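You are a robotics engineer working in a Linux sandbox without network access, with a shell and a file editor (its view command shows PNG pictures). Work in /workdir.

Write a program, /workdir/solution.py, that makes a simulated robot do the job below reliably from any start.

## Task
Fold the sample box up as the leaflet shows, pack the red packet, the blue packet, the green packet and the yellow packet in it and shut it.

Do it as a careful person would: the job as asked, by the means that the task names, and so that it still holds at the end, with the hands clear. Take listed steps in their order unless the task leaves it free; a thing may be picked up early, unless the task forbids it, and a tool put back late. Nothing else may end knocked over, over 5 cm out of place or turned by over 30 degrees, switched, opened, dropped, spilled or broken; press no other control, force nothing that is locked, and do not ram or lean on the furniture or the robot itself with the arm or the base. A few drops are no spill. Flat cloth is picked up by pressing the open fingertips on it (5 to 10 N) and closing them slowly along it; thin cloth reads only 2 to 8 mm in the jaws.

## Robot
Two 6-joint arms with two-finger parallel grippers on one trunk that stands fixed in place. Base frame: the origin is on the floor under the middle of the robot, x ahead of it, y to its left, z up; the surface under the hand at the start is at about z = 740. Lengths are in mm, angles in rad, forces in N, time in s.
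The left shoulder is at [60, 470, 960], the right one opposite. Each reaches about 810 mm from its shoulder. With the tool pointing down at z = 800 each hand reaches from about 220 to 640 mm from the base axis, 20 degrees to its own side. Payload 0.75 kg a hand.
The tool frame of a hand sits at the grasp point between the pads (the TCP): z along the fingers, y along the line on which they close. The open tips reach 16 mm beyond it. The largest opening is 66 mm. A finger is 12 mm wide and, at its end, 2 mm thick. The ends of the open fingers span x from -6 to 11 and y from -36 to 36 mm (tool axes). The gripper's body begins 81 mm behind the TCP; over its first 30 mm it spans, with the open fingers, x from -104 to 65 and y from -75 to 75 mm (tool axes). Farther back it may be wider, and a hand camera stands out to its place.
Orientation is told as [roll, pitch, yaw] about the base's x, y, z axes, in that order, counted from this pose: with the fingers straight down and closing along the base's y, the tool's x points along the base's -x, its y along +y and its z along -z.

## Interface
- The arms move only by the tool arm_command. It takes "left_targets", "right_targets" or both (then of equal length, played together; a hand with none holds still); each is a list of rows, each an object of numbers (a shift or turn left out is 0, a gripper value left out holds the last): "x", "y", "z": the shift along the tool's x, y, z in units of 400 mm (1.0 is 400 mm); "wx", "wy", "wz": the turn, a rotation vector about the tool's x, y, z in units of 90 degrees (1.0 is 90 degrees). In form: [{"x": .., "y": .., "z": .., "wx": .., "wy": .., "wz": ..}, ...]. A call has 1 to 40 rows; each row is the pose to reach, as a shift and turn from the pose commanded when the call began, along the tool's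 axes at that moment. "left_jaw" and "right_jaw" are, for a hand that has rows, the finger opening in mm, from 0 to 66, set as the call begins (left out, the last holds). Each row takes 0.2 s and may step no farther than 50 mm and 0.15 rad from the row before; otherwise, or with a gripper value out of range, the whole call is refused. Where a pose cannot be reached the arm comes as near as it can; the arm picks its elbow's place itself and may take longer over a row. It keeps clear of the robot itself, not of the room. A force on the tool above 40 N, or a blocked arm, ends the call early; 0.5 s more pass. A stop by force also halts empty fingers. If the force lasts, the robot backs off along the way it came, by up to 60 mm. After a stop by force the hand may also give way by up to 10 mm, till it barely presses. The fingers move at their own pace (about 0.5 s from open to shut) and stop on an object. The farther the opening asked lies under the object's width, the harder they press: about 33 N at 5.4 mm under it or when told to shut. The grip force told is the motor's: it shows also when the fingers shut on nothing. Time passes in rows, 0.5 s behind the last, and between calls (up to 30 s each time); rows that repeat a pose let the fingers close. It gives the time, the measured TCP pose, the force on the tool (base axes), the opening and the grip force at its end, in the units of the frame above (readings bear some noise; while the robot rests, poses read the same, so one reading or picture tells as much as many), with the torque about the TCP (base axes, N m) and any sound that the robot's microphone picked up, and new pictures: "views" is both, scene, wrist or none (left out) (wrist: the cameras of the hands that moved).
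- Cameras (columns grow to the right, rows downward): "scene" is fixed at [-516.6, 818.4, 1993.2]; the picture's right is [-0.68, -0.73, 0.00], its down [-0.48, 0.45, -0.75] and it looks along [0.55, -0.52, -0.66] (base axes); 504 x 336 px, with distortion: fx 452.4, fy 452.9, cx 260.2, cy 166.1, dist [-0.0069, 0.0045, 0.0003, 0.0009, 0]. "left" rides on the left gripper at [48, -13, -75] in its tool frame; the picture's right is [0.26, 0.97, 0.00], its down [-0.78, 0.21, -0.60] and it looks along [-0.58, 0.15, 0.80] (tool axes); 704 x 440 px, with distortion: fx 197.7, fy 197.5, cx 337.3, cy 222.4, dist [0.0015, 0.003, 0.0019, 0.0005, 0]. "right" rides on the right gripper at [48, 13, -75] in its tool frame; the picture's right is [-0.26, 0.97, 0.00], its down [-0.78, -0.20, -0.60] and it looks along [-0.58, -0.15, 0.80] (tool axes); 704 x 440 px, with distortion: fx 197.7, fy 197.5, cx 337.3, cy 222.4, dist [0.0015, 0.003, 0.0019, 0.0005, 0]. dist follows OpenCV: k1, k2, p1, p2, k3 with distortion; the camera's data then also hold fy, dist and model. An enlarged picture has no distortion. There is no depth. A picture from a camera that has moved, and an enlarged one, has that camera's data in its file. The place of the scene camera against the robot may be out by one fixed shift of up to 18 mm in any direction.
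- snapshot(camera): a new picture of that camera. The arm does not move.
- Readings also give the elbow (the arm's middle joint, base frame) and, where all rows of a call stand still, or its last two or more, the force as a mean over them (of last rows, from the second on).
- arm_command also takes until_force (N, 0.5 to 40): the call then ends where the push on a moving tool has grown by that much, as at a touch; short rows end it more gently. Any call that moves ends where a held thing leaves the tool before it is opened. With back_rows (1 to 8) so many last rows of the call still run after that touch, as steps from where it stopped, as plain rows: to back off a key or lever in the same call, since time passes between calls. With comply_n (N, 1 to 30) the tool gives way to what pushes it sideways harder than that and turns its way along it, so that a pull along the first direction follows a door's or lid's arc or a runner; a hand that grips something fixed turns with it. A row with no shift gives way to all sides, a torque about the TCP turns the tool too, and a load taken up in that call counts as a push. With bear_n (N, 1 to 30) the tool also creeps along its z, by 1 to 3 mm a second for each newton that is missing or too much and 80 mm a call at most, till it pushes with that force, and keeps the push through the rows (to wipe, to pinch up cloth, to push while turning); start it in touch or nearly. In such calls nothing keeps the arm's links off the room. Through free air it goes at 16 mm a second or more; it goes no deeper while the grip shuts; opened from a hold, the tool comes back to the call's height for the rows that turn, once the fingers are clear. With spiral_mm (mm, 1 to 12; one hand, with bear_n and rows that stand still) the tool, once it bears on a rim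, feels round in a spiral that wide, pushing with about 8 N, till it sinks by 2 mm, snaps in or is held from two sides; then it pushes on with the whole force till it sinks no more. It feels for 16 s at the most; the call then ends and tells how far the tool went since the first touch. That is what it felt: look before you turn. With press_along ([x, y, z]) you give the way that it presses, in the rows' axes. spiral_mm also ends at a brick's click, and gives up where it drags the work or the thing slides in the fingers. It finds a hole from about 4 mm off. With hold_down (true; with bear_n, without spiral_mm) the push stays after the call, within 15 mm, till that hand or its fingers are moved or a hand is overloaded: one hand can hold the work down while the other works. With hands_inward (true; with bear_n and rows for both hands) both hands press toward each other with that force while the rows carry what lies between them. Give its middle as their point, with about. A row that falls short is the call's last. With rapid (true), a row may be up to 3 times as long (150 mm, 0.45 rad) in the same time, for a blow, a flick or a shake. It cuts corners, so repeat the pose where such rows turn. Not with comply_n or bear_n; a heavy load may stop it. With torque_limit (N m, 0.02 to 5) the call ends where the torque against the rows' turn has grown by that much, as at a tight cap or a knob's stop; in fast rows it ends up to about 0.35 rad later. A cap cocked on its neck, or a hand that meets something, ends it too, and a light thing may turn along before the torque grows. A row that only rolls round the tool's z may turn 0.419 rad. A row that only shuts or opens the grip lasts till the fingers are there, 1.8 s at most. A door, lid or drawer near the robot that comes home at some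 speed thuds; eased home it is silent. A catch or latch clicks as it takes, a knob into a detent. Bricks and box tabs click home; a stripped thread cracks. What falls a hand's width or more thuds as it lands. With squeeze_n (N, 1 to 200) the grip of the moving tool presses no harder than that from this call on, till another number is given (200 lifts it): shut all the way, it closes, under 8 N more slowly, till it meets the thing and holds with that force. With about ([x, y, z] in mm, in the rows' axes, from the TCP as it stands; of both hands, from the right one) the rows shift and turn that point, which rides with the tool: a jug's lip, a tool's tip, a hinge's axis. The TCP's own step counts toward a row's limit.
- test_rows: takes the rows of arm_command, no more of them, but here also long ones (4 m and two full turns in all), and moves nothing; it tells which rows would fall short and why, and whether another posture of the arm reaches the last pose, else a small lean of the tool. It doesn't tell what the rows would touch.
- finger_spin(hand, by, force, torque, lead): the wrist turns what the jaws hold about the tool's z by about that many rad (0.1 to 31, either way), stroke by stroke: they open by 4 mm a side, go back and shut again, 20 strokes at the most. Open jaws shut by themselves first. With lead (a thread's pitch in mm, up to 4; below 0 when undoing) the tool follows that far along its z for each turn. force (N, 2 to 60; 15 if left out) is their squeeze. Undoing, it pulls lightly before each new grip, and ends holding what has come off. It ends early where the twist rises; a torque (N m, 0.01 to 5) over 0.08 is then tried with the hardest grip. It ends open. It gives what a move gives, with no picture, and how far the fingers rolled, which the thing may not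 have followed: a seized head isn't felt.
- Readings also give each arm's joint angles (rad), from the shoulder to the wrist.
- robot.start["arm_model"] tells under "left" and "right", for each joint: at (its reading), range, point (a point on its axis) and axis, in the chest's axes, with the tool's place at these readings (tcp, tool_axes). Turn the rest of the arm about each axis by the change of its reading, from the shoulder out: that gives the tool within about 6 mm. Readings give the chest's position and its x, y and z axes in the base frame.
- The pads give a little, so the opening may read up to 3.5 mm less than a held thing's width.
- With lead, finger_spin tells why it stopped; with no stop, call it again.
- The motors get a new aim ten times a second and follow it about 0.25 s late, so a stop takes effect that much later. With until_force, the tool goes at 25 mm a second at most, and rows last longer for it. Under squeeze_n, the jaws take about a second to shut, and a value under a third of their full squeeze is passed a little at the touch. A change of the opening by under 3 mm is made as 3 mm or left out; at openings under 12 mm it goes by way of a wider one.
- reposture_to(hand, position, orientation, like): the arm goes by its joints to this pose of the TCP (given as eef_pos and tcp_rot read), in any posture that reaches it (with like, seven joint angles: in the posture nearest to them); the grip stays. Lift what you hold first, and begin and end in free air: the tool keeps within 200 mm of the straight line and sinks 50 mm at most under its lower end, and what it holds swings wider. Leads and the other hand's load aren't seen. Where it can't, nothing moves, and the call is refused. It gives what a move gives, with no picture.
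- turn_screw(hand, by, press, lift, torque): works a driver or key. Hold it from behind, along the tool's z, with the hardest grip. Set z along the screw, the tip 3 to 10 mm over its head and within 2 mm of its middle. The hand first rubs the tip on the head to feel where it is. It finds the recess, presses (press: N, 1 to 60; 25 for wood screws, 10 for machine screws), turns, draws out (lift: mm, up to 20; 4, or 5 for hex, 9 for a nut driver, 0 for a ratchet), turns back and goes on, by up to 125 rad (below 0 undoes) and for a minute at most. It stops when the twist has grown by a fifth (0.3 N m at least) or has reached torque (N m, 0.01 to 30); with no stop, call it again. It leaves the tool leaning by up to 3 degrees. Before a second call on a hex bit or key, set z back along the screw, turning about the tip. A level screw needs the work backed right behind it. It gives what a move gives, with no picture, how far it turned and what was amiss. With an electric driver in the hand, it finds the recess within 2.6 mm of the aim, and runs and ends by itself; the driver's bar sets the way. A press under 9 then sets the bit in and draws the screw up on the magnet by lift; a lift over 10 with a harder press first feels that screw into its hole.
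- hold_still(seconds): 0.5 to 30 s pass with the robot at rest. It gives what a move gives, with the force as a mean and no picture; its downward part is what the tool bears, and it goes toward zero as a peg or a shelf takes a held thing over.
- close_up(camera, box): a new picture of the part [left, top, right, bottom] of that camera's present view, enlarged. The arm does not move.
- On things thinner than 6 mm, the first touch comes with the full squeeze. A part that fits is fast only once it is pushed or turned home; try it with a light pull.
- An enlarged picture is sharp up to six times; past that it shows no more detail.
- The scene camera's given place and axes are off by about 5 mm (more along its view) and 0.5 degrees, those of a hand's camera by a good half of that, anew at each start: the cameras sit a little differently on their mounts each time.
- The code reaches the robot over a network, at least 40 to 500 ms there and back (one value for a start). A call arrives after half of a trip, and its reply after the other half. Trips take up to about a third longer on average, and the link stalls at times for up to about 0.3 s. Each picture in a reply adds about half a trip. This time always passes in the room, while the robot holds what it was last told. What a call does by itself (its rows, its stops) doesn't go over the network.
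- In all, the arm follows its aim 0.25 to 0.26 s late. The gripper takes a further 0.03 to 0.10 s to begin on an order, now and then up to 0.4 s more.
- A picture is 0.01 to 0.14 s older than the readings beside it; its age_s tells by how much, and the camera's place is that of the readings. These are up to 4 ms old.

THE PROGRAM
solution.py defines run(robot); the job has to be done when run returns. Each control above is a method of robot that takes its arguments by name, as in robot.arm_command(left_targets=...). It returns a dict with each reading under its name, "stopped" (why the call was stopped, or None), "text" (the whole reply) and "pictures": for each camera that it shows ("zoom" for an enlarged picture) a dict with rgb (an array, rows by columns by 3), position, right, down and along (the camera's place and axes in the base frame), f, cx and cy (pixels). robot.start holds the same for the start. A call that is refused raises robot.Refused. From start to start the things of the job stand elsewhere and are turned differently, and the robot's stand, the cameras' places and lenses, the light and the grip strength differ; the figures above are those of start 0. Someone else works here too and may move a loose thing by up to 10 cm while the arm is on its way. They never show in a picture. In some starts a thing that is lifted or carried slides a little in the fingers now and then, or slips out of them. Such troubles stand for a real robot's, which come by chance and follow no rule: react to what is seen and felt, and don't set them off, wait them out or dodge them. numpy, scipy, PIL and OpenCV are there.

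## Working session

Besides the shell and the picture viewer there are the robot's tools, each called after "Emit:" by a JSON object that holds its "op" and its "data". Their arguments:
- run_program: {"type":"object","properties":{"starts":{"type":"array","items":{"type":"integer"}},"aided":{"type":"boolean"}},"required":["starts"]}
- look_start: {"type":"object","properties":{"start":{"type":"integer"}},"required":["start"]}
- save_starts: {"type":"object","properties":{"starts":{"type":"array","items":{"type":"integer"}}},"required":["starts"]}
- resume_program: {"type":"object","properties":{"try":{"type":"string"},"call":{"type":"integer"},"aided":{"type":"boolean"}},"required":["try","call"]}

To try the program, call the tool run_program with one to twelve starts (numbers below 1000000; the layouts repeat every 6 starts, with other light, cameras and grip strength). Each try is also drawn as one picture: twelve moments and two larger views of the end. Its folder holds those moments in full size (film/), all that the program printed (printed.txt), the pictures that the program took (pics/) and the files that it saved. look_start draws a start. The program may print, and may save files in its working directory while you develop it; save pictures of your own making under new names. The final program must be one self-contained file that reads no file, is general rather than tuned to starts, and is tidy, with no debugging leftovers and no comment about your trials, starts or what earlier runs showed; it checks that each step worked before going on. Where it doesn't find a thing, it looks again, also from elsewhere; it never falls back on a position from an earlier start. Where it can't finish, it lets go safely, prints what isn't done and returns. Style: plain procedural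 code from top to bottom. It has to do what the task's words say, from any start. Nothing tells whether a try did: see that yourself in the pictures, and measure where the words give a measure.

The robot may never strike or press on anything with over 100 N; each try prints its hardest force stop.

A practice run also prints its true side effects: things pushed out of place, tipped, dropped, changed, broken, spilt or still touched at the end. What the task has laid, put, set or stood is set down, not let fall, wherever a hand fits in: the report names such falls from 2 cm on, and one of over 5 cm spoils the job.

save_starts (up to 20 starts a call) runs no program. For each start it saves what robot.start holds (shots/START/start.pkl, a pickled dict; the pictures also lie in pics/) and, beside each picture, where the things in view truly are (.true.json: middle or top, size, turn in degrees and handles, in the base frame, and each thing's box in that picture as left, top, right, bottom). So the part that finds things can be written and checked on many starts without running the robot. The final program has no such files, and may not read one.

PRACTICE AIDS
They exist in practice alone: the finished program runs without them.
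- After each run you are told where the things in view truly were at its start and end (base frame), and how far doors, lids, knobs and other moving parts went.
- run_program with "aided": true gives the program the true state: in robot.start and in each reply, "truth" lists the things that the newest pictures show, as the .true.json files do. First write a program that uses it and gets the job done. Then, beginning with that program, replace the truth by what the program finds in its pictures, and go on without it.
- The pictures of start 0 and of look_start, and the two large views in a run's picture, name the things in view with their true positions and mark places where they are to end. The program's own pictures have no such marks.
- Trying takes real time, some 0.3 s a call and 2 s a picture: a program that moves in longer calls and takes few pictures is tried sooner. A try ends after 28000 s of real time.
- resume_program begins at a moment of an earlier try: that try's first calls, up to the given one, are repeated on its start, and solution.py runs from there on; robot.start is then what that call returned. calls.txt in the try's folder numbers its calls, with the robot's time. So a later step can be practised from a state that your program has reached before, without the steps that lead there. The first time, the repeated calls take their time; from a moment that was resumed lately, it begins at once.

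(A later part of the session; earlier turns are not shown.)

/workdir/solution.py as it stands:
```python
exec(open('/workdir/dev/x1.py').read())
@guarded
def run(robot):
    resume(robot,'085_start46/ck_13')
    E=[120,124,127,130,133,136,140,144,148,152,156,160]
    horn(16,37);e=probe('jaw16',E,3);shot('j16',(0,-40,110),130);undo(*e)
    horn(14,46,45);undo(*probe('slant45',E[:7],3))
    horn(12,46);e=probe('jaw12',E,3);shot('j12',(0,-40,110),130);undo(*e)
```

```bash
cd /workdir && cat dev/s1.py
```

```text
"""Folds the sample box, packs the four packets in it and shuts it.

Lengths are in mm. A pose is a 4x4 matrix; a hand's pose is that of the point between its fingertips.
The box frame sits in the middle of the floor panel, with y towards the lid and x across.
"""
import itertools

import cv2
import numpy as np
from scipy.spatial.transform import Rotation

rad, inv, norm = np.radians, np.linalg.inv, np.linalg.norm
HANDS = ("left", "right")
COLOURS = ("red", "blue", "green", "yellow")
TABLE = 740.0
DOWN = np.array([0, 0, -1.0])

link = {"clicks": 0}                # the robot, its last reply and the clicks that it has heard
arms = {h: {} for h in HANDS}       # calibration and present command of each arm
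box = {"place": None, "angle": {}}  # x, y and yaw of the box; the angle of each crease in degrees
packets = {}                        # pose of each packet, and how well it matched its picture


# ---------------------------------------------------------------- geometry

def rx(a):
    c, s = np.cos(a), np.sin(a)
    return np.array([[1, 0, 0], [0, c, -s], [0, s, c]])


def ry(a):
    c, s = np.cos(a), np.sin(a)
    return np.array([[c, 0, s], [0, 1, 0], [-s, 0, c]])


def rz(a):
    c, s = np.cos(a), np.sin(a)
    return np.array([[c, -s, 0], [s, c, 0], [0, 0, 1]])


def pose(axes, position=(0, 0, 0)):
    m = np.eye(4)
    m[:3, :3], m[:3, 3] = axes, position
    return m


def shift(x=0, y=0, z=0):
    return pose(np.eye(3), (x, y, z))


def moved(m, points):
    return np.asarray(points, float) @ m[:3, :3].T + m[:3, 3]


def twist(v, about=np.zeros(3)):
    """The motion that turns by the rotation vector v[3:] about a point and shifts by v[:3]."""
    r = Rotation.from_rotvec(v[3:6]).as_matrix()
    return pose(r, v[:3] + about - r @ about)


def turn(axis, degrees, about):
    return twist(np.r_[0, 0, 0, axis * rad(degrees)], about)


def diff(a, b):
    return np.r_[a[:3, 3] - b[:3, 3], Rotation.from_matrix(a[:3, :3] @ b[:3, :3].T).as_rotvec()]


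def blend(a, b, part):
    return twist(diff(b, a) * part, a[:3, 3]) @ a


def tool(position, pointing, closing):
    z = np.array(pointing, float) / norm(pointing)
    y = np.array(closing, float) - z * np.dot(closing, z)
    y /= norm(y)
    return pose(np.column_stack([np.cross(y, z), y, z]), position)


def between(a, b, degrees):
    return a * np.cos(rad(degrees)) + b * np.sin(rad(degrees))


# ---------------------------------------------------------------- the arms

SHOULDER = {"left": np.array([60, 470, 960.0]), "right": np.array([60, -470, 960.0])}
MIRROR = {"left": -1, "right": 1}
UPPER_ARM, FOREARM, WRIST_TO_TCP, TCP_TO_TIP = np.array([59.6, 0, 300.0]), 300.0, 199.75, 16.0
LOWEST = np.array([-3.054, -1.815, 0.035, -3.054, -1.8326, -3.054])
HIGHEST = np.array([3.054, 1.2217, 3.107, 3.054, 2.199, 3.054])
STIFFNESS = np.array([55, 280, 240, 80, 120, 30.0])  # N m per rad
UPRIGHT = np.diag([-1.0, 1, -1])
BENCH = np.array([430, 0, TABLE])
# Expected size of the errors in six joint readings, the camera's mount and the arm's mount.
CALIBRATION_SPREAD = np.r_[.025, .012, .012, .06, .04, .06, 2.5, 2.5, 2.5, .004, .004, .004,
                           15, 15, 4, .006, .006, .04]


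def linkage(h, q):
    """The TCP pose, the joint axes and a point on each axis."""
    s = MIRROR[h]
    r1 = rz(s * q[0])
    r2 = r1 @ ry(q[1])
    r3 = r2 @ ry(q[2])
    r4 = r3 @ rz(s * q[3])
    r5 = r4 @ ry(q[4])
    elbow = SHOULDER[h] + r2 @ UPPER_ARM
    wrist = elbow + r3[:, 2] * FOREARM
    axes = np.array([s * r1[:, 2], r1[:, 1], r2[:, 1], s * r3[:, 2], r4[:, 1], s * r5[:, 2]])
    points = np.array([SHOULDER[h], SHOULDER[h], elbow, wrist, wrist, wrist])
    return pose(r5 @ rz(s * q[5]), wrist + r5[:, 2] * WRIST_TO_TCP), axes, points


def forward(h, q):
    return linkage(h, q)[0]


def jacobian(h, q):
    tcp, axes, points = linkage(h, q)
    return np.vstack([np.cross(axes, tcp[:3, 3] - points).T, axes.T])


def inverse(h, tcp):
    s, upper = MIRROR[h], norm(UPPER_ARM)
    x, y, z = tcp[:3, 3] - WRIST_TO_TCP * tcp[:3, 2] - SHOULDER[h]
    c = (x * x + y * y + z * z - upper ** 2 - FOREARM ** 2) / (2 * upper * FOREARM)
    if c > 1:
        return None
    waist, bend, crank = np.arctan2(y, x), np.arccos(c), np.arctan2(UPPER_ARM[0], UPPER_ARM[2])
    lift = np.arctan2(np.hypot(x, y), z) - np.arctan2(FOREARM * np.sin(bend), upper + FOREARM * c)
    w = (rz(waist) @ ry(lift + bend)).T @ tcp[:3, :3]
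    return np.array([s * waist, lift - crank, bend + crank, s * np.arctan2(w[1, 2], w[0, 2]),
                     np.arccos(np.clip(w[2, 2], -1, 1)), s * np.arctan2(w[2, 1], -w[2, 0])])


def gravity(h, q):
    """The torque of the arm's own weight at each joint."""
    tcp, axes, points = linkage(h, q)
    masses = ((0.6 * points[2] + 0.4 * points[1], 0.8, 2), (0.5 * (points[2] + points[3]), 0.75, 3),
              (points[3] + tcp[:3, 2] * 90, 0.8, 6))
    return sum((np.cross(centre - points, DOWN * 9.81e-3 * kg) * axes).sum(1) * (np.arange(6) < carriers)
               for centre, kg, carriers in masses)


def call(name, **arguments):
    reply = getattr(link["robot"], name)(**arguments)
    if "left_eef_pos" in reply:
        link["reply"] = reply
        link["clicks"] += sum(line.count("click") for line in reply["text"].split("\n") if line.startswith("heard"))
    return reply


def width(h):
    return link["reply"][h + "_width"]


def reading(h):
    reply = link["reply"]
    return pose(Rotation.from_euler("xyz", reply[h + "_tcp_rot"]).as_matrix() @ UPRIGHT, reply[h + "_eef_pos"])


def joints(h):
    """The joint readings, refined by the finer reading of the TCP."""
    q = np.array(link["reply"][h + "_joint angles"])[[0, 1, 3, 4, 5, 6]]
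    weight = np.repeat([1 / 0.1, 1 / 0.0004], 3)
    j = jacobian(h, q) * weight[:, None]
    return q + np.linalg.solve(j.T @ j + np.eye(6) / 0.0007 ** 2, j.T @ (diff(reading(h), forward(h, q)) * weight))


def true_tcp(h, q, errors):
    return twist(errors[12:], BENCH) @ forward(h, q + errors[:6])


def camera_pose(h, q, errors):
    return true_tcp(h, q, errors) @ arms[h]["mount"] @ twist(errors[6:12])


def tip_at(h, q):
    return true_tcp(h, q, arms[h]["errors"]) @ shift(z=TCP_TO_TIP)


def tip(h):
    return tip_at(h, joints(h))


def aim(h):
    return tip_at(h, arms[h]["q"])


def joints_for(h, target):
    """The joint readings at which the fingertips truly stand at the target."""
    arm = arms[h]
    q = inverse(h, arm["unmount"] @ target @ shift(z=-TCP_TO_TIP))
    return None if q is None else q - arm["errors"][:6]


def start_arms():
    for h, arm in arms.items():
        q = joints(h)
        # lag: friction band and sag of each joint, and the offset of the robot's own command frame
        lag = np.r_[3.5, 13, 8, 2, 2, 4.5, 0, 2.8, 3, 14, 5, 0, np.zeros(6)] / 1000
        spread = np.r_[1, 2, 2, 1, 1, 1.5, .01, .5, 1, 5, 5, .01, 3000, 3000, 4000, 4, 4, 4] / 1000
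        arm.update(q=q, errors=np.zeros(18), unmount=np.eye(4), sightings=[], way=np.zeros(6),
                   push=np.zeros(3), lag=lag, lag_cov=np.diag(spread ** 2),
                   mount=inv(reading(h)) @ picture_pose(link["reply"]["pictures"][h]),
                   sent=pose(UPRIGHT, forward(h, q - lag[6:12] * gravity(h, q))[:3, 3]))


def command(h):
    """The pose to command so that the soft joints reach their aim and exert the wanted push."""
    arm = arms[h]
    q, lag = arm["q"], arm["lag"]
    tcp, axes, points = linkage(h, q)
    torque = np.cross(axes, moved(tcp, (0, 0, TCP_TO_TIP)) - points) @ arm["push"] / 1000
    lead = lag[:6] * arm["way"] - lag[6:12] * gravity(h, q) + torque / STIFFNESS
    return inv(twist(lag[12:], BENCH)) @ forward(h, q + lead)


def learn_lag(h):
    """Kalman update of the lag model from where a free move came to rest."""
    arm, q = arms[h], joints(h)
    use = np.abs(arm["way"]) > 0.99
    if q[2] < 0.5 or abs(q[4]) < 0.25 or not use.any():
        return
    lever = np.eye(6)
    lever[:3, 3:] = np.cross(np.eye(3), forward(h, q)[:3, 3] - BENCH).T
    model = np.hstack([np.diag(arm["way"]), -np.diag(gravity(h, q)), -np.linalg.solve(jacobian(h, q), lever)])[use]
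    miss = (arm["q"] - q)[use]
    noise = np.diag((np.array([2, 3, 5, 4, 4, 4])[use] / 1000) ** 2)
    cov = arm["lag_cov"]
    if miss @ np.linalg.solve(model @ cov @ model.T + noise, miss) > 25:
        cov[12:, 12:] += np.diag([15, 15, 15, .02, .02, .02]) ** 2
    gain = cov @ model.T @ inv(model @ cov @ model.T + noise)
    arm["lag"] = arm["lag"] + gain @ miss
    arm["lag_cov"] = cov - gain @ model @ cov


def row(origin, target):
    step = diff(inv(origin) @ target, np.eye(4)) / np.repeat([400, np.pi / 2], 3)
    return dict(zip(("x", "y", "z", "wx", "wy", "wz"), step.tolist()))


def resume_after_stop(moving, stopped):
    """A stop or a row that fell short makes the measured pose the commanded one."""
    for h in HANDS if stopped else moving:
        arm, q = arms[h], joints(h)
        if h in moving:
            arm["q"] = q
        if stopped and arm["push"][2] > -6:
            sag = arm["lag"][6:12] * gravity(h, q)
            q = q - np.sign(sag) * np.maximum(np.abs(sag) - arm["lag"][:6], 0)
        arm["sent"] = inv(twist(arm["lag"][12:], BENCH)) @ forward(h, q)
        arm["lag_cov"][12:, 12:] += np.diag([6, 6, 6, .01, .01, .01]) ** 2
    holders = {h: [command(h)] * 2 for h in HANDS if h not in moving}
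    if stopped and holders:
        send(holders)


def send(commands, **options):
    """Plays a list of commanded poses for each hand; returns why the move ended early, if it did."""
    rows = {h: [arms[h]["sent"]] for h in commands}
    for step in zip(*commands.values()):
        ends = {h: (rows[h][-1], target) for h, target in zip(commands, step)}
        parts = 1 + max(int(max(norm(d[:3]) / 46, norm(d[3:]) / 0.14)) for d in (diff(*e) for e in ends.values()))
        for h in commands:
            rows[h] += [blend(*ends[h], (i + 1) / parts) for i in range(parts)]
    for first in range(1, len(rows[next(iter(rows))]), 40):
        batch = {h: rows[h][first:first + 40] for h in rows}
        targets = {h + "_targets": [row(arms[h]["sent"], p) for p in batch[h]] for h in batch}
        reply = call("arm_command", **targets, **options)
        for h in batch:
            arms[h]["sent"] = batch[h][-1]
        if reply["stopped"] or "short" in reply["text"]:
            log("STOP", reply["stopped"], [t for t in reply["text"].split("\n") if "short" in t])  #dev
            resume_after_stop(commands, reply["stopped"])
            return reply["stopped"] or "the arm fell short"
    return None


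def go_together(paths, pushes=None, step=28, rate=0.1, rest=0, free=False, **options):
    """Moves the hands through equally long lists of poses, each with the given pushes."""
    pushes = pushes or {}
    commands = {h: [] for h in paths}
    for i in range(len(next(iter(paths.values())))):
        origin = {h: (aim(h), arms[h]["push"]) for h in paths}
        gaps = [diff(paths[h][i], origin[h][0]) for h in paths]
        parts = max(1, *[int(np.ceil(max(norm(d[:3]) / step, norm(d[3:]) / rate) - 1e-6)) for d in gaps])
        for h, part in itertools.product(paths, np.arange(1, parts + 1) / parts):
            arm, (start, push) = arms[h], origin[h]
            q = joints_for(h, blend(start, paths[h][i], part))
            if q is None or (q < LOWEST).any() or (q > HIGHEST).any():
                for g in paths:
                    arms[g]["q"] = joints(g)
                raise RuntimeError(f"the {h} hand cannot reach there")
            change = q - arm["q"]
            arm["way"] = np.clip(arm["way"] + change / 0.002, -1, 1)
            arm["q"] = q
            if h in pushes:
                arm["push"] = push + (pushes[h][i] - push) * part
            commands[h].append(command(h))
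    early = send({h: c + c[-1:] * rest for h, c in commands.items()}, **options)
    if early and "held thing" in early:  # a flap that leaves the fingers does not end the move
        h = next(iter(paths))
        here = np.argmin([norm(diff(p, aim(h)) * np.repeat([1, 100], 3)) for p in paths[h]])
        on = min(here + 1, len(paths[h]) - 1)
        go_together({g: p[on:] for g, p in paths.items()}, {g: p[on:] for g, p in pushes.items()}, step, rate, rest)
    elif early:
        raise RuntimeError(early)
    elif free:
        for h in paths:
            learn_lag(h)


def go(h, path, push=None, jaw=None, **options):
    """Moves one hand to a pose or through a list of poses."""
    path = path if isinstance(path, list) else [path]
    if jaw is not None:
        options[h + "_jaw"] = float(np.clip(jaw, 0, 66))
    go_together({h: path}, None if push is None else {h: np.broadcast_to(push, (len(path), 3))}, **options)


def set_jaw(h, opening, **options):
    send({h: [arms[h]["sent"]]}, **{h + "_jaw": float(np.clip(opening, 0, 66))}, **options)


def press(h, force):
    arm = arms[h]
    torque = jacobian(h, arm["q"])[:3].T @ force / 1000
    arm["push"], arm["way"] = force, np.where(np.abs(torque) > 0.3, np.sign(torque), arm["way"])
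    send({h: [command(h)] * 2})


def wait(seconds):
    call("hold_still", seconds=seconds)


def travel(h, target, jaw=None):
    """Goes up, across by the joints above everything on the table, and down to the target."""
    height = max(TABLE + 110, obstacles()[:, 2].max(initial=0) + 45)

    def above(p):
        for part in np.linspace(1, 0, 6):
            raised = shift(z=part * max(0, height - p[2, 3])) @ p
            q = joints_for(h, raised)
            if q is not None and q[4] > 0.1 and q[2] > 0.4:
                break
        if q is None:
            raise RuntimeError(f"the {h} hand cannot reach there")
        return raised, q

    (start, a), (_, b) = above(aim(h)), above(target)
    across = [tip_at(h, q) for q in np.linspace(a, b, int(np.abs(b - a).max() / 0.07) + 2)[1:]]
    go(h, [start] + across + [target], push=np.zeros(3), jaw=jaw, step=36, rate=0.12, free=True)


def lift_off(h, height=60):
    go(h, aim(h), push=np.zeros(3))
    go(h, shift(z=height) @ aim(h), free=True)
```

```bash
cd /workdir && cat dev/s3.py && cat dev/x1.py
```

```text
# ---------------------------------------------------------------- planning

def hand_parts(jaw):
    """Boxes round the gripper's body, its camera and its finger carriers, in the fingertips' frame."""
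    body, carriers = 52 + 0.35 * jaw, jaw / 2 + 34
    return np.array([[[-104, -body, -230], [65, body, -97]], [[22, -36, -115], [72, 36, -76]],
                     [[-16, -carriers, -97], [16, carriers, -60]]])


def hand_points(p, jaw):
    grid = np.array(list(itertools.product(np.linspace(0, 1, 5), np.linspace(0, 1, 4), np.linspace(0, 1, 3))))
    fingers = [(3, s * jaw / 2, -d) for s in (-1, 1) for d in (0, 30)]
    return moved(p, np.vstack([low + grid * (high - low) for low, high in hand_parts(jaw)] + [fingers]))


BODY = np.array(list(itertools.product((-104, 65), (-1, 1), (-97, -127))) + [(0, 0, -216)])


def strain(h, p, jaw):
    """How near a pose is to the limits of the arm, to the table and to the robot's platform."""
    q, body = joints_for(h, p), moved(p, BODY * (1, 52 + 0.35 * jaw, 1))
    if q is None:
        return np.inf
    spare, ahead = np.minimum(q - LOWEST, HIGHEST - q).min(), body[body[:, 2] < 860, 0].min(initial=999)
    if q[2] < 0.55 or q[4] < 0.22 or abs(q[3]) > 2.4 or spare < 0.06 or body[:, 2].min() < TABLE + 8 or ahead < 178:
        return np.inf
    return np.maximum([3 - 3 * q[2], 2.5 - 5 * q[4], 1 - 5 * spare, abs(q[3]) - 1.5, (200 - ahead) / 30], 0).sum()


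def risk(h, poses, jaw, points=np.zeros((0, 3))):
    """The worst strain, or nearness to the given points, over some poses."""
    worst, parts = 0, hand_parts(jaw)
    for p in poses:
        worst = max(worst, strain(h, p, jaw))
        if worst == np.inf:
            break
        local = moved(inv(p), points)
        gap = np.maximum(parts[:, :1] - local, local - parts[:, 1:]).max(-1).min(initial=99)
        worst = max(worst, (max(0, 22 - gap) / 10) ** 2)
    return worst


def choose(cost, *options):
    """The cheapest combination of options."""
    best = min(itertools.product(*options), key=lambda o: cost(*o))
    log("  choose", cost.__qualname__.split(".")[0], best, round(cost(*best), 1))  #dev
    if cost(*best) > 12:
        raise RuntimeError("there is no room for the hand")
    return best


def towards(goal, count):
    """Motions that take the box from its place to another one."""
    here = box["place"]
    return [box_frame(here + (goal - here) * part) @ inv(box_frame()) for part in np.linspace(0, 1, count)]


def distance_to(goal):
    return norm((goal - box["place"]) * (1, 1, 200))


def set_down(h, target, jaw):
    travel(h, shift(z=25) @ target, jaw)
    go(h, shift(z=6) @ target, step=10, free=True)
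    go(h, target, step=3)


# ---------------------------------------------------------------- moving the box

def drag_blank(goal):
    """Slides the flat blank to a place with the fingertips of both hands."""
    spots = {"left": ((-40, 220), (-70, 170), (40, 180)), "right": ((-40, -107), (-75, -160), (40, -107))}
    force = 15

    def stance(h, spot, lean):
        away = outward(h, in_box(*spot))
        return tool(in_box(*spot), between(DOWN, away, lean), np.cross(away, DOWN)) @ shift(-9)

    for _ in range(4):
        if distance_to(goal) < 14:
            return
        paths = {}
        for h in HANDS:
            start = stance(h, *choose(lambda spot, lean: lean / 30 + spots[h].index(spot) / 4 + risk(
                h, [m @ stance(h, spot, lean) for m in towards(goal, 3)], 12), spots[h], range(5, 46, 5)))
            paths[h] = [m @ start for m in towards(goal, int(distance_to(goal) / 10) + 3)]
            set_down(h, start, 12)
            press(h, force * DOWN)
        headings = {h: np.diff([p[:3, 3] for p in paths[h]], axis=0) for h in HANDS}
        go_together({h: paths[h][1:] for h in HANDS},
                    {h: [force * (DOWN + 0.4 * d / norm(d)) for d in headings[h]] for h in HANDS}, rest=1)
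        state("dragged")  #dev
        box["place"] = goal
        go_together({h: [tip(h)] for h in HANDS}, {h: [6 * DOWN] for h in HANDS})
        for h in HANDS:
            lift_off(h)
        look()
    raise RuntimeError("the blank would not slide to the working place")


def lay_blank(goal):
    far = distance_to(goal) > 140
    drag_blank(goal)
    if far:
        calibrate()
        D.pop("off", None)  #dev
        look()


def across(name, along, lean, flip):
    """Tool poses round a crease: by the angle of the fingers, their distance from it and an outward offset."""
    point, axis, out, up = crease(name, along)

    def at(angle, reach, offset=0):
        radial, normal = between(out, up, angle), between(out, up, angle - 90)
        return tool(point + radial * reach + normal * offset, between(-radial, axis, lean), flip * normal) @ shift(-3)

    return at


def follow_pinch(h, name):
    """A pinched flap lies between the fingers, so they tell how far the box has shifted."""
    point, _, out, _ = crease(name)
    p = tip(h)
    box["place"] = box["place"] + np.r_[out[:2] * (p[:3, 1] @ (p[:3, 3] - point)) / (p[:3, 1] @ out), 0]


def take_wall(h, grip, squeeze=20):
    travel(h, grip @ shift(z=-50), jaw=36)
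    go(h, grip, step=12, free=True)
    set_jaw(h, 0, squeeze_n=squeeze)
    state("  wall", h)  #dev
    if not 0.3 < width(h) < 8:
        raise RuntimeError("the fingers missed the wall")


def leave_wall(h):
    set_jaw(h, 36)
    go(h, aim(h) @ shift(z=-50), push=np.zeros(3), step=15, free=True)


def carry(goal):
    """Slides the box to a place, by its near wall once that stands."""
    name = "near side"
    if box["angle"].get(name, 0) < 60:
        return drag_blank(goal)
    for _ in range(3):
        if distance_to(goal) < 14:
            return
        angle, around = min(box["angle"][name], 87.5), obstacles([name])

        def cost(h, along, lean, flip):
            p = across(name, along, lean, flip)(angle, 25)
            return abs(lean) / 20 + abs(along) / 100 + max(
                risk(h, [p, p @ shift(z=-45)], 36, around), risk(h, [m @ p for m in towards(goal, 3)], 36))

        h, *style = choose(cost, HANDS, (0, -35, 35), (0, -10, 10, -20, 20), (1, -1))
        take_wall(h, across(name, *style)(angle, 25))
        follow_pinch(h, name)
        go(h, [m @ aim(h) for m in towards(goal, int(distance_to(goal) / 12) + 2)[1:]], rest=1)
        box["place"] = goal
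        leave_wall(h)
        look()
    raise RuntimeError("the box would not slide to the working place")


# ---------------------------------------------------------------- folding flaps that lie flat

FLAPS = {"side": (50.0, (-55, -25, 0, 25, 55)), "wing": (42.0, (198, 222, 246)), "tuck": (41.5, (-60, -30, 0, 30, 60))}


def prise_up(name, squeeze):
    """Presses one fingertip beside the crease and tips the hand over it, so the other lifts the flap's edge."""
    length, places = FLAPS[name[-4:]]
    angle, around = rad(box["angle"].get(name, 0)), obstacles(with_children(name))

    def arc(along, flip, jaw):
        at = across(name, along, 0, flip)
        foot = np.sqrt(min(jaw, 63) ** 2 - (length * np.sin(angle)) ** 2) - length * np.cos(angle)
        return lambda a: at(90 + a, between(HALF, foot, a) + 1, jaw / 2 + 0.3 + between(-foot, HALF, a))

    h, along, flip, top = choose(lambda h, along, flip, top: (54 - top) / 12 + risk(
        h, [arc(along, flip, 66)(a) for a in (0, top / 2, top)], 60, around), HANDS, places, (1, -1), (54, 48, 42))
    set_down(h, arc(along, flip, 66)(-2.4), 66)
    press(h, 12 * DOWN)
    set_jaw(h, 44, squeeze_n=5)
    state("  squeeze", h)  #dev
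    at = arc(along, flip, max(width(h), length))
    go(h, at(0), push=30 * DOWN, rate=0.04)
    go(h, at(2), rate=0.02, squeeze_n=squeeze)
    state(f"  N{squeeze}", h)  #dev
    # Only friction holds the edge until the flap is well up, so the hand turns slowly at first.
    go(h, [at(a) for a in (*range(3, 18), *np.linspace(19, top, 12))])
    state("  top", h)  #dev
    if link["reply"][h + "_grip_force"] > 3:
        wait(6)
    go(h, [at(a) for a in np.linspace(top, top - 15, 4)], push=12 * DOWN)
    set_jaw(h, 66)
    go(h, shift(z=40) @ at(top - 15), push=np.zeros(3), step=12)


def overbend(name, wanted, place):
    """Takes a raised flap between the fingers and bends it far past upright, as card springs back."""
    length, places = FLAPS[name[-4:]]
    angle, around = box["angle"][name], obstacles(with_children(name))

    def grip(steeper):
        """Distance from the crease, offset and opening for fingers that stand steeper than the flap."""
        d, plane = rad(steeper), rad(angle + steeper)
        edge = length * np.sin(d) + HALF * np.cos(d)
        reach = max(18 * np.cos(d), (HALF + (edge + 8) * np.cos(plane)) / np.sin(plane),
                    (16 + 0.75 * edge / np.tan(plane)) * (steeper < 40))
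        face = reach * np.tan(d) - HALF / np.cos(d)
        return reach, (edge + face) / 2, abs(edge - face)

    def plan(h, along, lean, flip, steeper):
        flat, plane = steeper < 40, angle + steeper
        if plane < 55 or flat and angle < 34:
            return np.inf, angle
        reach, offset, jaw = grip(steeper)
        at, (point, axis, _, _) = across(name, along, lean, flip), crease(name)
        worst = risk(h, [at(plane, reach, offset), shift(z=20) @ at(plane, reach + 45, offset)], 66, around)
        held, start = (at(plane, 22), plane) if flat else (at(plane, reach, offset), angle)
        end, slide = start, towards(place, 2)[flat]
        while end < wanted and worst < np.inf:
            p = slide @ turn(axis, min(end + 8, wanted) - start, point) @ held
            further = risk(h, [p], 3 if flat else jaw, moved(slide, around))
            if further > 4:
                break
            end, worst = min(end + 8, wanted), max(worst, further)
        return worst + (wanted - end) / (5 if flat else 12) + abs(lean) / 40 + steeper / 30, end

    style = choose(lambda *o: plan(*o)[0], HANDS, places[::2], (0, -12, 12), (1, -1), (0, 10, 20, 27, 34, 44, 50))
    h, steeper, end = style[0], style[-1], plan(*style)[1]
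    flat, plane, at = steeper < 40, angle + steeper, across(name, *style[1:4])
    reach, offset, jaw = grip(steeper)
    wide = 0 if flat else 6
    travel(h, shift(z=20) @ at(plane, reach + 45, offset + wide), jaw + 29)
    go(h, at(plane, reach + 30, offset + wide), step=15, free=True)
    if not flat:
        go(h, at(plane, reach + 3, offset + wide), step=8)
        set_jaw(h, jaw + 14)
    go(h, at(plane, reach, offset), step=7)
    state("  around", h)  #dev
    set_jaw(h, 0 if flat else jaw - 12, squeeze_n=20 if flat else 12)
    state("  grip", h)  #dev
    held, start = aim(h), angle
    if flat:
        follow_pinch(h, name)
        point, axis, _, _ = crease(name)
        start = np.clip(90, plane, end)
        upright = turn(axis, start - plane, point) @ tip(h)
        go(h, [turn(axis, (start - plane) / 2, point) @ tip(h)]
           + [m @ upright for m in towards(place, int(distance_to(place) / 10) + 2)], push=2 * DOWN)
        held, box["place"] = aim(h), place
    point, axis, _, _ = crease(name)

    def swing(a, b):
        return [turn(axis, x - start, point) @ held for x in np.linspace(a, b, int(abs(b - a) / 5) + 2)[1:]]

    go(h, swing(start, end), push=2 * DOWN)
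    wait(10 if end > 120 else 4)
    state(f"  held {end:.0f}", h)  #dev
    back = swing(end, max(0.6 * end + 2, 60 if flat else start))
    go(h, list(itertools.takewhile(lambda p: strain(h, p, 30) < np.inf, back)) or back[:1], rest=1)
    set_jaw(h, width(h) + 26)
    go(h, shift(z=10) @ aim(h) @ shift(z=-45), push=np.zeros(3), step=12)
    return end


def stand_up(name, wanted, place):
    """Folds a side, a wing or the tuck until it stands nearly upright by itself."""
    squeezes = itertools.cycle((10.5, 12, 9, 13.5))
    for _ in range(12):
        before, bent = box["angle"].get(name, 0), 0
        if before < 15:
            if distance_to(place) > 25:
                carry(place)
            prise_up(name, next(squeezes))
        else:
            bent = overbend(name, wanted, place)
        look(name)
        log(name, f"{before:.0f} -> {box['angle'][name]:.0f}")  #dev
        if box["angle"][name] > 70 and (bent > wanted - 5 or before > 70):
            return
    raise RuntimeError(f"the {name} would not stand up")
import sys;sys.path.insert(0,'/workdir/dev')
from dw import *
import dw
def horn(jaw,height,along=30,force=14,flip=1):
    def stance(j=jaw,z=height): return pose(slant(along,0,flip),in_box(SHUT_X,-83.5,z))@shift(-3.3,flip*j/2,-1)
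    b=box_frame()[:3,1]
    travel("right",shift(*b*-25)@stance(24,46),jaw=24);box["place"]=box["place"]+4*b
    go("right",stance(24,46),step=6,rest=1,free=True,squeeze_n=200)
    go("right",stance(jaw,46),jaw=jaw,rest=2);go("right",stance(),push=5*DOWN,step=3);press("right",force*DOWN+3*b)
    box["place"]=box["place"]+diff(tip("right"),stance())[:3]*(.7,.7,0)
def rel():
    p=inv(box_frame(tplace()+D['off']))@tip('right');return f"R {p[1,3]:.1f},{p[2,3]:.1f} slant {np.degrees(np.arctan2(p[1,2],-p[2,2])):.1f} w{width('right'):.1f}"
def probe(tag,ends,limit=4):
    style=(-35,0,1);start=lid_angle()-8;first=pusher(start,style)[0]
    travel("left",shift(*box_frame()[:3,1]*30)@first,jaw=0);go("left",first,free=True)
    keep_=dw.state;dw.state=lambda *a:None;out=[]
    r=push_lid(np.linspace(start,ends[0],12),style)
    for e in ends[1:]:
        r=push_lid([e],style);t=tang();out.append(f"{e}:{t['back']+t['lid']:.0f}/{t['tuck']:.0f}/{norm(link['reply']['left_force']):.0f}N")
        if r<e-limit: break
    log(tag,rel(),*out,'nw fw',t['near wing'],t['far wing'],'ns',t['near side'])
    return e,style
def undo(e,style):
    k=dw.state;push_lid(np.linspace(e,85,8),style);go('left',shift(*box_frame()[:3,1]*40)@aim('left'),push=np.zeros(3));let_go();see()
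```

```bash
cd /workdir && cat runs/087*/out.txt | cut -c1-260 | tail -12; cat dev/s4.py
```

```text
resume /workdir/runs/085_start46/ck_13.pkl -0.4
jaw16 R -76.6,28.1 slant 29.2 w18.5 124:122/84/7N 127:125/84/7N 130:129/84/7N 133:129/83/17N 136:130/79/18N 140:130/78/27N nw fw 85.4 85.8 ns 89.1
slant45 R -81.9,46.2 slant 44.8 w15.4 124:123/78/6N 127:126/78/7N 130:130/78/8N 133:134/78/8N 136:137/78/9N 140:141/78/8N nw fw 86.7 86.8 ns 89.2
jaw12 R -79.3,41.0 slant 29.5 w13.4 124:123/78/6N 127:126/78/5N 130:129/78/7N 133:132/78/7N 136:136/78/8N 140:140/78/7N 144:144/78/7N 148:147/78/15N 152:147/79/23N nw fw 87.1 87.1 ns 89.2

# ---------------------------------------------------------------- pushing panels with a finger

def slant(along, over, flip):
    """Tool axes that lean along the box and over it, with the fingers closing along it."""
    pointing, closing = between(DOWN, np.array([0, 1, 0]), along), between(np.array([0, 1, 0]), -DOWN, along)
    return rz(box["place"][2]) @ ry(-rad(over)) @ tool((0, 0, 0), pointing, flip * closing)[:3, :3]


def touch(name, angles, axes, spot, face=-1, jaw=0, side=0):
    """The pose that lays one finger (side 0: both, shut) on a spot of a panel, and the way that it pushes."""
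    frame, depth = panel_frames(angles)[name], np.arange(0, 56, 2.5)
    inward, end = -face * frame[:3, 2], np.array([3.3, side * jaw / 2, 1])
    finger = np.array([(x, y, 1 - d) for d in depth for x in (-2.5 - 0.2 * d, 9 + 0.1 * d)
                       for y in ((side * jaw / 2, side * (jaw / 2 + 2 + 0.36 * d)) if side else (-2 - 0.36 * d, 2 + 0.36 * d))])
    offsets = (finger - end) @ axes.T
    meets = on_panel(name, offsets @ frame[:3, :2] + spot) | (finger[:, 2] == 1)
    return pose(axes, moved(frame, (*spot, face * HALF)) - inward * (offsets[meets] @ inward).max() - axes @ end), inward


def hold_floor(h, spots, clear_of):
    """Pins the floor of the box to the table, clear of the poses that the other hand will take."""
    around = np.vstack([obstacles()] + [hand_points(p, 6) for p in clear_of])

    def stance(spot, along, over, flip):
        return touch("floor", {}, slant(MIRROR[h] * along, over, flip), spot, face=1)[0]

    style = choose(lambda spot, along, over, flip: spots.index(spot) / 5 + (abs(along - 20) + abs(over)) / 60 + risk(
        h, [stance(spot, along, over, flip)], 0, around), spots, (10, 20, 28, 35), (-10, 0, 10, 20), (1, -1))
    set_down(h, stance(*style), 0)
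    press(h, 22 * DOWN)
    state("  hold", h)  #dev


def fold_ears(h, wall):
    """Sweeps the two ears at the front or the back inwards, while the other hand holds the box."""
    other, y, top = HANDS[h == "left"], 1 if wall == "back" else -1, 138

    def sweep(name, axes, angles):
        side, spot = PANELS[name][0], (118.5 if "far" in name else -118.5, 122.5 * y)
        yields = box["angle"][side] + np.interp(angles, (0, 20, 90, 135), (0, 4, 0, -4))
        return [list(x) for x in zip(*[touch(name, {name: a, side: b}, axes, spot) for a, b in zip(angles, yields)])]

    def plan(name):
        around = obstacles([name])
        return slant(*choose(lambda along, over, flip: (abs(abs(along) - 35) + abs(over)) / 20 + risk(
            h, sweep(name, slant(along, over, flip), np.linspace(-16, top, 5))[0], 0, around),
            range(-25 * y, -50 * y, -5 * y), (-8, 0, 8, 16), (1, -1)))

    for _ in range(3):
        axes = {n: plan(n) for n in (f"near {wall} ear", f"far {wall} ear") if box["angle"].get(n, 0) < 45}
        if not axes:
            return
        hold_floor(other, [(0, -20 * y), (0, -50 * y)], [p for n in axes for p in sweep(n, axes[n], (0, 60, top))[0]])
        for name in axes:
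            path, inward = sweep(name, axes[name], [-16, *range(0, top, 10), top])
            travel(h, shift(z=55) @ path[0], jaw=0)
            go(h, path[0], step=12, free=True)
            state("  at", h)  #dev
            go(h, path[1:], push=1.5 * np.array(inward[1:]), step=8)
            wait(8)
            state("  pushed", h)  #dev
            go(h, sweep(name, axes[name], np.linspace(top, 0.42 * top, 6))[0], push=np.zeros(3))
            lift_off(h)
            box["angle"][name] = 0.6 * top
        lift_off(other, 80)
        look(*axes)
    raise RuntimeError(f"the {wall} ears would not stay in")


# ---------------------------------------------------------------- the front wall

FRONT = ["front", "top", "inner"]
LATCHED = {"front": 90, "top": 82, "inner": 98, "near side": 89, "far side": 89, "near front ear": 90, "far front ear": 90}
SPRUNG = {"top": 50, "inner": 40, "near side": 84, "far side": 84}
ROLL_X = -40


def fork(angle, over, flip, short=0):
    """The lower of two open fingers under the edge of the raised front."""
    knee = min(angle, 7)
    axes = slant(np.clip(105 - angle - 2 * knee, 15, 36), over, flip)
    return touch("inner", {"front": angle, "top": knee, "inner": knee}, axes, (-55, -173 - short), jaw=32, side=-flip)


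def straddle(angles, axes, flip, reach, jaw=None):
    """The leading fingertip on the inner wall and the other one on the front wall."""
    frames, spot = panel_frames(angles), (ROLL_X, -138 - reach)
    if jaw is None:
        depth = moved(inv(frames["front"]) @ frames["inner"], (*spot, -HALF))[2] + HALF
        jaw = min(66, abs(depth / (frames["front"][:3, 2] @ axes[:, 1])))
    return touch("inner", angles, axes, spot, jaw=jaw, side=flip)


def curl(front, rolled, over, flip, jaw=None):
    angles = {"front": front, "top": min(0.6 * rolled, 90), "inner": max(0.4 * rolled, rolled - 90)}
    return straddle(angles, slant(np.clip(180 - front - rolled / 2, 0, 45), over, flip), flip, 33, jaw)


def lift_front(grip, over, flip):
    """The left hand tilts the box by its wall, so that the right can get a finger under the front and raise it."""
    def entry(short):
        p = fork(0, over, flip, short)[0]
        return shift(z=TABLE + 3 - moved(p, (3.3, -18 * flip, 1))[2]) @ p

    travel("right", shift(z=25) @ entry(28), jaw=32)
    go("right", entry(28), step=10, free=True)
    point, axis, _, _ = crease("far side")
    go("left", turn(axis, -9.5, point) @ aim("left"), push=-DOWN, step=8)
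    state("  tilted")  #dev
    go("right", entry(0), step=8)
    go("right", *fork(5, over, flip), step=8)
    go("left", grip(box["angle"]["near side"]), step=8)
    go("left", grip(91), push=18 * DOWN, step=8, rest=1)
    state("  lowered")  #dev
    path, inward = zip(*[fork(a, over, flip) for a in range(10, 91, 5)])
    go("right", list(path), push=3.5 * np.array(inward))
    wait(4)
    state("  lifted", "right")  #dev
    go("right", list(path[-2:8:-1]), push=np.zeros(3))
    go("right", aim("right") @ shift(z=-40), step=15, free=True)


def crease_top(over, flip):
    """Bends the inner wall over while the front wall leans back, so that it lands on the ears and doesn't push them in."""
    rising = [curl(a, 0, over, flip, 14)[0] for a in np.linspace(box["angle"]["front"] - 8, 80, 6)]
    travel("right", shift(*box_frame()[:3, 1] * -40) @ rising[0], jaw=14)
    go("right", rising[0], free=True)
    go("right", rising[1:])
    go("right", curl(86, 0, over, flip, 60)[0], jaw=60, rest=1)
    box["angle"].update(SPRUNG)
    path, inward = zip(*[curl(np.interp(a, (40, 105), (90, 77)), a, over, flip, 60) for a in range(10, 111, 10)])
    go("right", list(path), push=4.5 * np.array(inward), rest=10)
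    state("  creased", "right")  #dev


def roll_over(over, flip):
    """Curls the inner wall over the ears and down into the box, with the lower finger holding the front wall up."""
    def prop(angles):
        return [touch("front", {"front": a}, slant(45, over, flip), (ROLL_X, -117.5), jaw=50, side=-flip)[0] for a in angles]

    if box["angle"].get("top", 0) < 20:
        crease_top(over, flip)
    else:
        rising = prop(np.linspace(box["angle"]["front"] - 8, 70, 4))
        travel("right", shift(*box_frame()[:3, 1] * -40) @ rising[0], jaw=50)
        go("right", rising[0], free=True)
        go("right", rising[1:])
    path, inward = zip(*[curl(90, a, over, flip, 50) for a in range(70, 111, 10)])
    closing = [straddle({"front": 90, "top": 80, "inner": 40 + 2 * k}, slant(40 - k, over, flip), flip, 34 + 0.3 * k)[0]
               for k in range(0, 21, 5)]
    for _ in range(4):
        go("right", prop([74]), push=np.zeros(3), jaw=50, step=10, rest=1)
        state("  backed", "right")  #dev
        go("right", prop([80, 86, 91]), push=3 * box_frame()[:3, 1], rest=1)
        state("  propped", "right")  #dev
        go("right", list(path), push=4.5 * np.array(inward) + 3 * box_frame()[:3, 1], rest=1)
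        state("  over", "right")  #dev
        go("right", closing, push=2 * DOWN, jaw=0, rate=0.13, rest=1, squeeze_n=10)
        state("  squeezed", "right")  #dev
        if width("right") < 43:
            return wait(8)
        go("right", path[-1], push=np.zeros(3), jaw=50, rest=1)
    raise RuntimeError("the front wall would not roll over the ears")


def latch(over, flip):
    """Squeezes the inner wall against the front wall, rocking the hand, until the tabs click into their slots."""
    def pinch(along, jaw):
        return pose(slant(along, over, flip), in_box(ROLL_X, jaw / 2 - 83, 12)) @ shift(-3.3)

    def tipped_back(along):
        return pose(slant(-along, over, flip), in_box(ROLL_X, -73.7, 12)) @ shift(-3.3, -flip * between(4.6, 20, along))

    jaw = width("right")
    for stroke in range(14):
        if jaw > 11:
            go("right", pinch(0, jaw + 4), push=np.zeros(3), jaw=jaw + 4, rest=1)
            go("right", [pinch(3 * k, max(9, jaw + 3 - 3 * k)) for k in range(1, 5)], jaw=0, rest=1, squeeze_n=200)
        else:  # gripped at a tilt and then tipped the other way, the fingers draw the inner wall down
            go("right", [pinch(0, 16), pinch(16, 16)], push=np.zeros(3), jaw=22, rest=1)
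            set_jaw("right", 0, squeeze_n=200)
        state("  rolled", "right")  #dev
        go("right", [pinch(5, width("right")), pinch(-5 if jaw < 20 else 0, max(9, width("right") - 3))], rest=2)
        state("  level", "right")  #dev
        jaw = width("right")
        if jaw <= 11 and link["clicks"] < 2:
            path = [p for p in map(tipped_back, (5, 10, 14)) if joints_for("right", p) is not None]
            go("right", path, push=min(10 + 2 * stroke, 22) * DOWN, rest=6)
            state("  tipped", "right")  #dev
        if link["clicks"] >= 2:
            box["angle"].update(LATCHED)
        if link["clicks"] >= 2 or stroke > 3 and jaw > 22:
            break
    go("right", pinch(0, jaw), push=np.zeros(3), jaw=jaw + 22, rest=2)
    lift_off("right", 80)


def seat_tabs():
    """Presses the top of the rolled wall down square with the ends of the fingers."""
    def stance(over, flip):
        across_box = box_frame()[:3, 0]
        return tool(in_box(ROLL_X, -77.5, 52), between(DOWN, across_box, over), flip * across_box) @ shift(-3.3)

    around = obstacles()
    set_down("right", stance(*choose(lambda over, flip: abs(over) / 10 + risk("right", [stance(over, flip)], 0, around),
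                                     (0, -10, 10, 20), (1, -1))), 0)
    state("  on top", "right")  #dev
    press("right", 10 * DOWN)
    press("right", 18 * DOWN)
    wait(6)
    state("  seated", "right")  #dev
    lift_off("right")
    state("  off", "right")  #dev


def roll_front():
    """Raises the front wall and rolls it over the ears, while the left hand holds the box by its near wall."""
    around = obstacles(["near side"] + FRONT)

    def poses(over, flip):
        return [fork(90, over, flip)[0], curl(90, 90, over, flip)[0], curl(90, 180, over, flip)[0]]

    style = choose(lambda *s: s[0] / 10 + risk("right", [fork(5, *s)[0], fork(45, *s)[0]] + poses(*s), 32, around),
                   (0, 5, 10), (1, -1))
    around = np.vstack([around] + [hand_points(p, 32) for p in poses(*style)])
    angle = box["angle"]["near side"]

    def wall(along, lean, flip):
        """Leaning fingers take the wall farther from its end, so as to miss the ear."""
        return across("near side", along + 0.7 * lean, lean, flip)

    at = wall(*choose(lambda along, lean, flip: (abs(along) + abs(lean)) / 50 + risk(
        "left", [wall(along, lean, flip)(a, 22) for a in (angle, 91)], 3, around),
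        (-5, 15, 35, 55), (0, -10, -20, -30), (1, -1)))
    take_wall("left", at(angle, 22), 28)
    if box["angle"].get("front", 0) < 35:
        lift_front(lambda a: at(a, 22), *style)
        box["angle"].update({"front": 50, "near side": 91})
        look("front", hands=["right"])
    else:
        go("left", at(91, 22), push=18 * DOWN, step=8, rest=1)
    if box["angle"]["front"] < 35:
        raise RuntimeError("the front wall would not rise")
    link["clicks"] = 0
    roll_over(*style)
    latch(*style)
    if link["clicks"] >= 2:
        seat_tabs()
    park("right")
    go("left", at(89, 22), push=np.zeros(3))
    leave_wall("left")
    look("front")


def lock_front():
    if box["angle"].get("front", 0) < 82:
        roll_front()
    if box["angle"]["front"] < 82:
        box["angle"].update(SPRUNG)
        raise RuntimeError("the tabs of the front wall did not catch")
    box["angle"].update(LATCHED)


# ---------------------------------------------------------------- the lid

def raise_lid():
    """Bends the back wall up by a wing of the lid, while the right hand holds the box."""
    around, (point, axis, _, _) = obstacles(with_children("back")), crease("back")

    def grip(name, along, lean, flip):
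        return across(name, along, lean, flip)(box["angle"][name] + 4, 20)

    def cost(name, along, lean, flip, top):
        p = grip(name, along, lean, flip)
        half, full = turn(axis, top / 2 - start, point) @ p, turn(axis, top - start, point) @ p
        return (85 - top) / 15 + abs(lean) / 100 + max(
            risk("left", [p, p @ shift(z=-45)], 36, obstacles([name])), risk("left", [half, full], 3, around),
            risk("left", [half @ shift(z=-45)], 36, around))

    start = box["angle"].get("back", 0)
    *style, top = choose(cost, ("near wing", "far wing"), (198, 222), (-40, -30, 30, 40), (1, -1), (85, 75, 65))
    held = grip(*style)

    def swing(a, b, count):
        return [turn(axis, x - start, point) @ held for x in np.linspace(a, b, count + 1)[1:]]

    hold_floor("right", [(40, -20), (0, -20), (60, -35), (-40, -30)], swing(start, top, 2))
    take_wall("left", held)
    go("left", swing(start, top, 11), step=14)
    wait(8)
    state("  raised")  #dev
    go("left", swing(top, 0.52 * top, 5), step=14)
    leave_wall("left")
    box["angle"]["back"] = 0.45 * top
    park("left")
    lift_off("right", 80)
    look("back", "lid")
    if box["angle"]["back"] < 20 or box["angle"]["back"] + box["angle"]["lid"] < 27:
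        raise RuntimeError("the lid would not stay up")
```

```bash
cd /workdir && cat dev/dw.py dev/build.py dev/o.sh dev/ed.py
```

```text
"""development wrapper: the final-style code plus logging against the truth"""
import glob,os,pickle,builtins,time,traceback
import numpy as np
np.set_printoptions(precision=1,suppress=True,linewidth=220)
for _f in sorted(glob.glob('/workdir/dev/s[0-9].py')):
    exec(compile(open(_f).read(),_f,'exec'),globals())
D={'truth':{},'calls':0,'shown':{},'n':0,'t0':time.time()}
TN={'near side':'left side','far side':'right side','near front ear':'left front ear','far front ear':'right front ear','near back ear':'left back ear','far back ear':'right back ear','front':'front wall','top':'wall top','inner':'inner wall','back':'back wall','lid':'lid','tuck':'lid flap','near wing':'left lid wing','far wing':'right lid wing'}
SN={n:(''.join(w[0] for w in n.split()) if ' ' in n else n) for n in TN}
def log(*a): builtins.print(*a,file=open('out.txt','a')) if 'runs' in os.getcwd() else builtins.print(*a)
def note(r):
    for t in r.get('truth',[]) or []: D['truth'][t['name']]=dict(t,call=D['calls'])
    return r
class Count:
    def __init__(s,r): s.r=r;s.start=note(r.start);s.Refused=r.Refused
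    def __getattr__(s,k):
        def f(**kw):
            D['calls']+=1;return note(getattr(s.r,k)(**kw))
        return f
def tang(): return {k:D['truth']['sample box '+v]['now'] for k,v in TN.items() if 'sample box '+v in D['truth']}
def tplace():
    b=D['truth']['sample box'];return np.array([*b['centre'][:2],rad(b['yaw'])])
def see(): box['place']=tplace()+D.get('off',0);box['angle'].update(tang())
def _f(v,n=0): return ','.join(f'{x:.{n}f}' for x in v)
def _box():
    if 'sample box' not in D['truth']: return ''
    b=D['truth']['sample box'];now=tang();ch={k:v for k,v in now.items() if abs(v-D['shown'].get(k,0))>0.7};D['shown'].update(ch)
    return ' '.join(f'{SN[k]}={v:.0f}' for k,v in ch.items())+' box '+_f([*b['centre'][:2],b['yaw']])+(f" z{b['centre'][2]:.0f} tilt{b['tilt']}" if b['tilt'] or b['centre'][2]>742 else '')
def state(tag,*hs):
    L=link['reply'];B=box_frame()[:3,:3].T
    log(tag,_box(),*[f"{g[0]}: e {_f(B@diff(tip(g),aim(g))[:3])} F {_f(B@L[g+'_force'])} w{L[g+'_width']:.0f}/{L[g+'_grip_force']:.0f}" for g in hs or HANDS],f"t{L['t']:.0f}",*[l for l in L['text'].split('\n') if 'heard' in l])
def compare(tag,*more):
    if 'off' in D and 'sample box' in D['truth']: return compare2(tag,*more)
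    if 'sample box' in D['truth'] and tag=='look': D['off']=box['place']-tplace();log('offset',D['off']*[1,1,57.3])
    compare2(tag,*more)
def compare2(tag,*more):
    if 'sample box' not in D['truth']: return log(tag,_f(box['place']*[1,1,57.3]),*[np.round(m,2) for m in more],' '.join(f'{SN[k]}={v:.0f}' for k,v in box['angle'].items() if abs(v)>2),f"c{D['calls']}")
    e={k:box['angle'].get(k,0)-v for k,v in tang().items()}
    log(tag,'err',_f((box['place']-tplace()-D.get('off',0))*[1,1,57.3],1),' '.join(f'{SN[k]}{v:+.0f}' for k,v in e.items() if abs(v)>1.5),'|',*[np.round(m,2) for m in more],'|',_box(),f"c{D['calls']} t{link['reply']['t']:.0f} r{time.time()-D['t0']:.0f} cpu{time.process_time():.0f}")
def keep(views,tag):
    pickle.dump(dict(views=[(v['picture'],v['camera']) for v in views],tag=tag,box={'place':box['place'].copy(),'angle':dict(box['angle'])},truth=D['truth'],packets=packets,hands={h:(tip(h),width(h)) for h in HANDS}),open(f"k{D['calls']:04d}.pkl",'wb'))
def checkpoint(name):
    pickle.dump((arms,box,packets,{k:v for k,v in D.items() if k!='t0'},link['reply']),open(f'ck_{name}.pkl','wb'));log('checkpoint',name,'call',D['calls'],f"t{link['reply']['t']:.0f}")
def begin(robot):
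    link['robot']=Count(robot);link['reply']=robot.start;start_arms()
def restore(robot,path):
    a,b,p,d,r=pickle.load(open(path,'rb'));arms.update(a);box.update(b);packets.update(p);D.update(d);D['n']=0
    link['robot']=Count(robot);link['reply']=robot.start if 'left_eef_pos' in robot.start else r
def shot(name,at=(0,0,20),half=170,cam='scene'):
    from PIL import Image
    v=D.get('scene') if cam=='scene' else None
    if v is None:
        v=take_view(cam);v={'picture':{k:x for k,x in v['picture'].items() if k!='rgb'},'camera':v['camera'],'shape':v['tone'].shape}
        if cam=='scene': D['scene']=v
    (u,w),Y=project(v,in_box(*at));s=half*v['picture']['f']/Y[2];H,W=v['shape']
    z=call('close_up',camera=cam,box=[int(b) for b in(max(0,u-1.5*s),max(0,w-s),min(W,u+1.5*s),min(H,w+s))])['pictures']['zoom']
    D['n']+=1;im=z['rgb'].astype(float);im=np.clip(im*110/np.median(im),0,255).astype(np.uint8)
    cv2.putText(im,str(name),(5,20),0,0.6,(255,255,0),2);Image.fromarray(im).save(f"v{D['n']:03d}.png")
def guarded(f):
    def run(robot):
        try: f(robot)
        except Exception: log(traceback.format_exc()[-900:])
    return run
def show_packet(c,tag):
    p=packets[c];t=D['truth'].get(c+' packet');yaw=np.degrees(np.arctan2(p['pose'][1,0],p['pose'][0,0]))
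    s=f"  {tag} {c} at {_f([*p['pose'][:2,3],yaw])} match {p['match']:.2f}"
    if t: s+=f" err {_f([*(p['pose'][:2,3]-t['centre'][:2]-np.array(D.get('off',np.zeros(3)))[:2]),(yaw-t['yaw']+90)%180-90],1)} z{t['centre'][2]:.0f} age{D['calls']-t['call']}"
    log(s,f"c{D['calls']}")
def resume(robot,*paths):
    ts={p:pickle.load(open(p,'rb'))[4]['t'] for p in [f for q in paths for f in glob.glob('/workdir/runs/'+q+'.pkl')]}
    p=min(ts,key=lambda p:abs(ts[p]-robot.start['t']));log('resume',p,round(ts[p]-robot.start['t'],1));restore(robot,p)
def P(x,y,a): return np.array([x,y,rad(a)])
"""python3 dev/build.py final|dev"""
import sys,re,glob,os
src=''.join(open(f).read() for f in sorted(glob.glob('/workdir/dev/s[0-9].py')))
out=''.join(l for l in src.splitlines(True) if not l.rstrip().endswith('#dev'))
open('/workdir/dev/final.py','w').write(out);compile(out,'final','exec')
if sys.argv[1]=='final': open('/workdir/solution.py','w').write(out)
else:
    # a frozen copy with the logging in, so that edits do not reach starts that begin later
    w=open('/workdir/dev/dw.py').read();a=w.index('for _f in');b=w.index("D={'truth'")
    tail='''
job=run
@guarded
def run(robot):
    if robot.start['t']<1: return job(Count(robot))
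    resume(robot,%s);s=start_arms;r=link['reply'];globals()['start_arms']=lambda:link.update(reply=r);job(link['robot'])
'''%(','.join(map(repr,sys.argv[2:])) or "'*/ck_[0-9][0-9]'")
    open('/workdir/solution.py','w').write(w[:a]+src+'\n'+w[b:]+tail)
print(len(out.splitlines()),'lines')
# usage: o.sh [width] [run-prefix] [grep]
if [ -n "$2" ]; then ds=$(ls -d /workdir/runs/$2*); else ds=$(ls -d /workdir/runs/* | tail -1); fi
for d in $ds; do echo "== $(basename $d)"; grep -E -- "${3:-.}" $d/out.txt | cut -c1-${1:-170}; done
"""python3 dev/ed.py file  < 'old\n=====\nnew' blocks separated by a line '#####'"""
import sys,re
def rep(path,old,new):
    s=open(path).read();assert s.count(old)==1,(s.count(old),old[:80]);open(path,'w').write(s.replace(old,new))
def setdef(path,code):
    """replaces top-level functions by name"""
    s=open(path).read()
    for block in re.split(r'\n\n\n(?=def )',code.strip('\n')):
        name=re.match(r'def (\w+)',block).group(1)
        m=re.search(rf'^def {name}\(.*?(?=^\S|\Z)',s,re.S|re.M)
        m=re.search(rf'^def {name}\(.*?\n(?=\n\n\S|\n# ---|\Z)',s,re.S|re.M)
        assert m,name
        s=s[:m.start()]+block+'\n'+s[m.end():]
    open(path,'w').write(s)
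```

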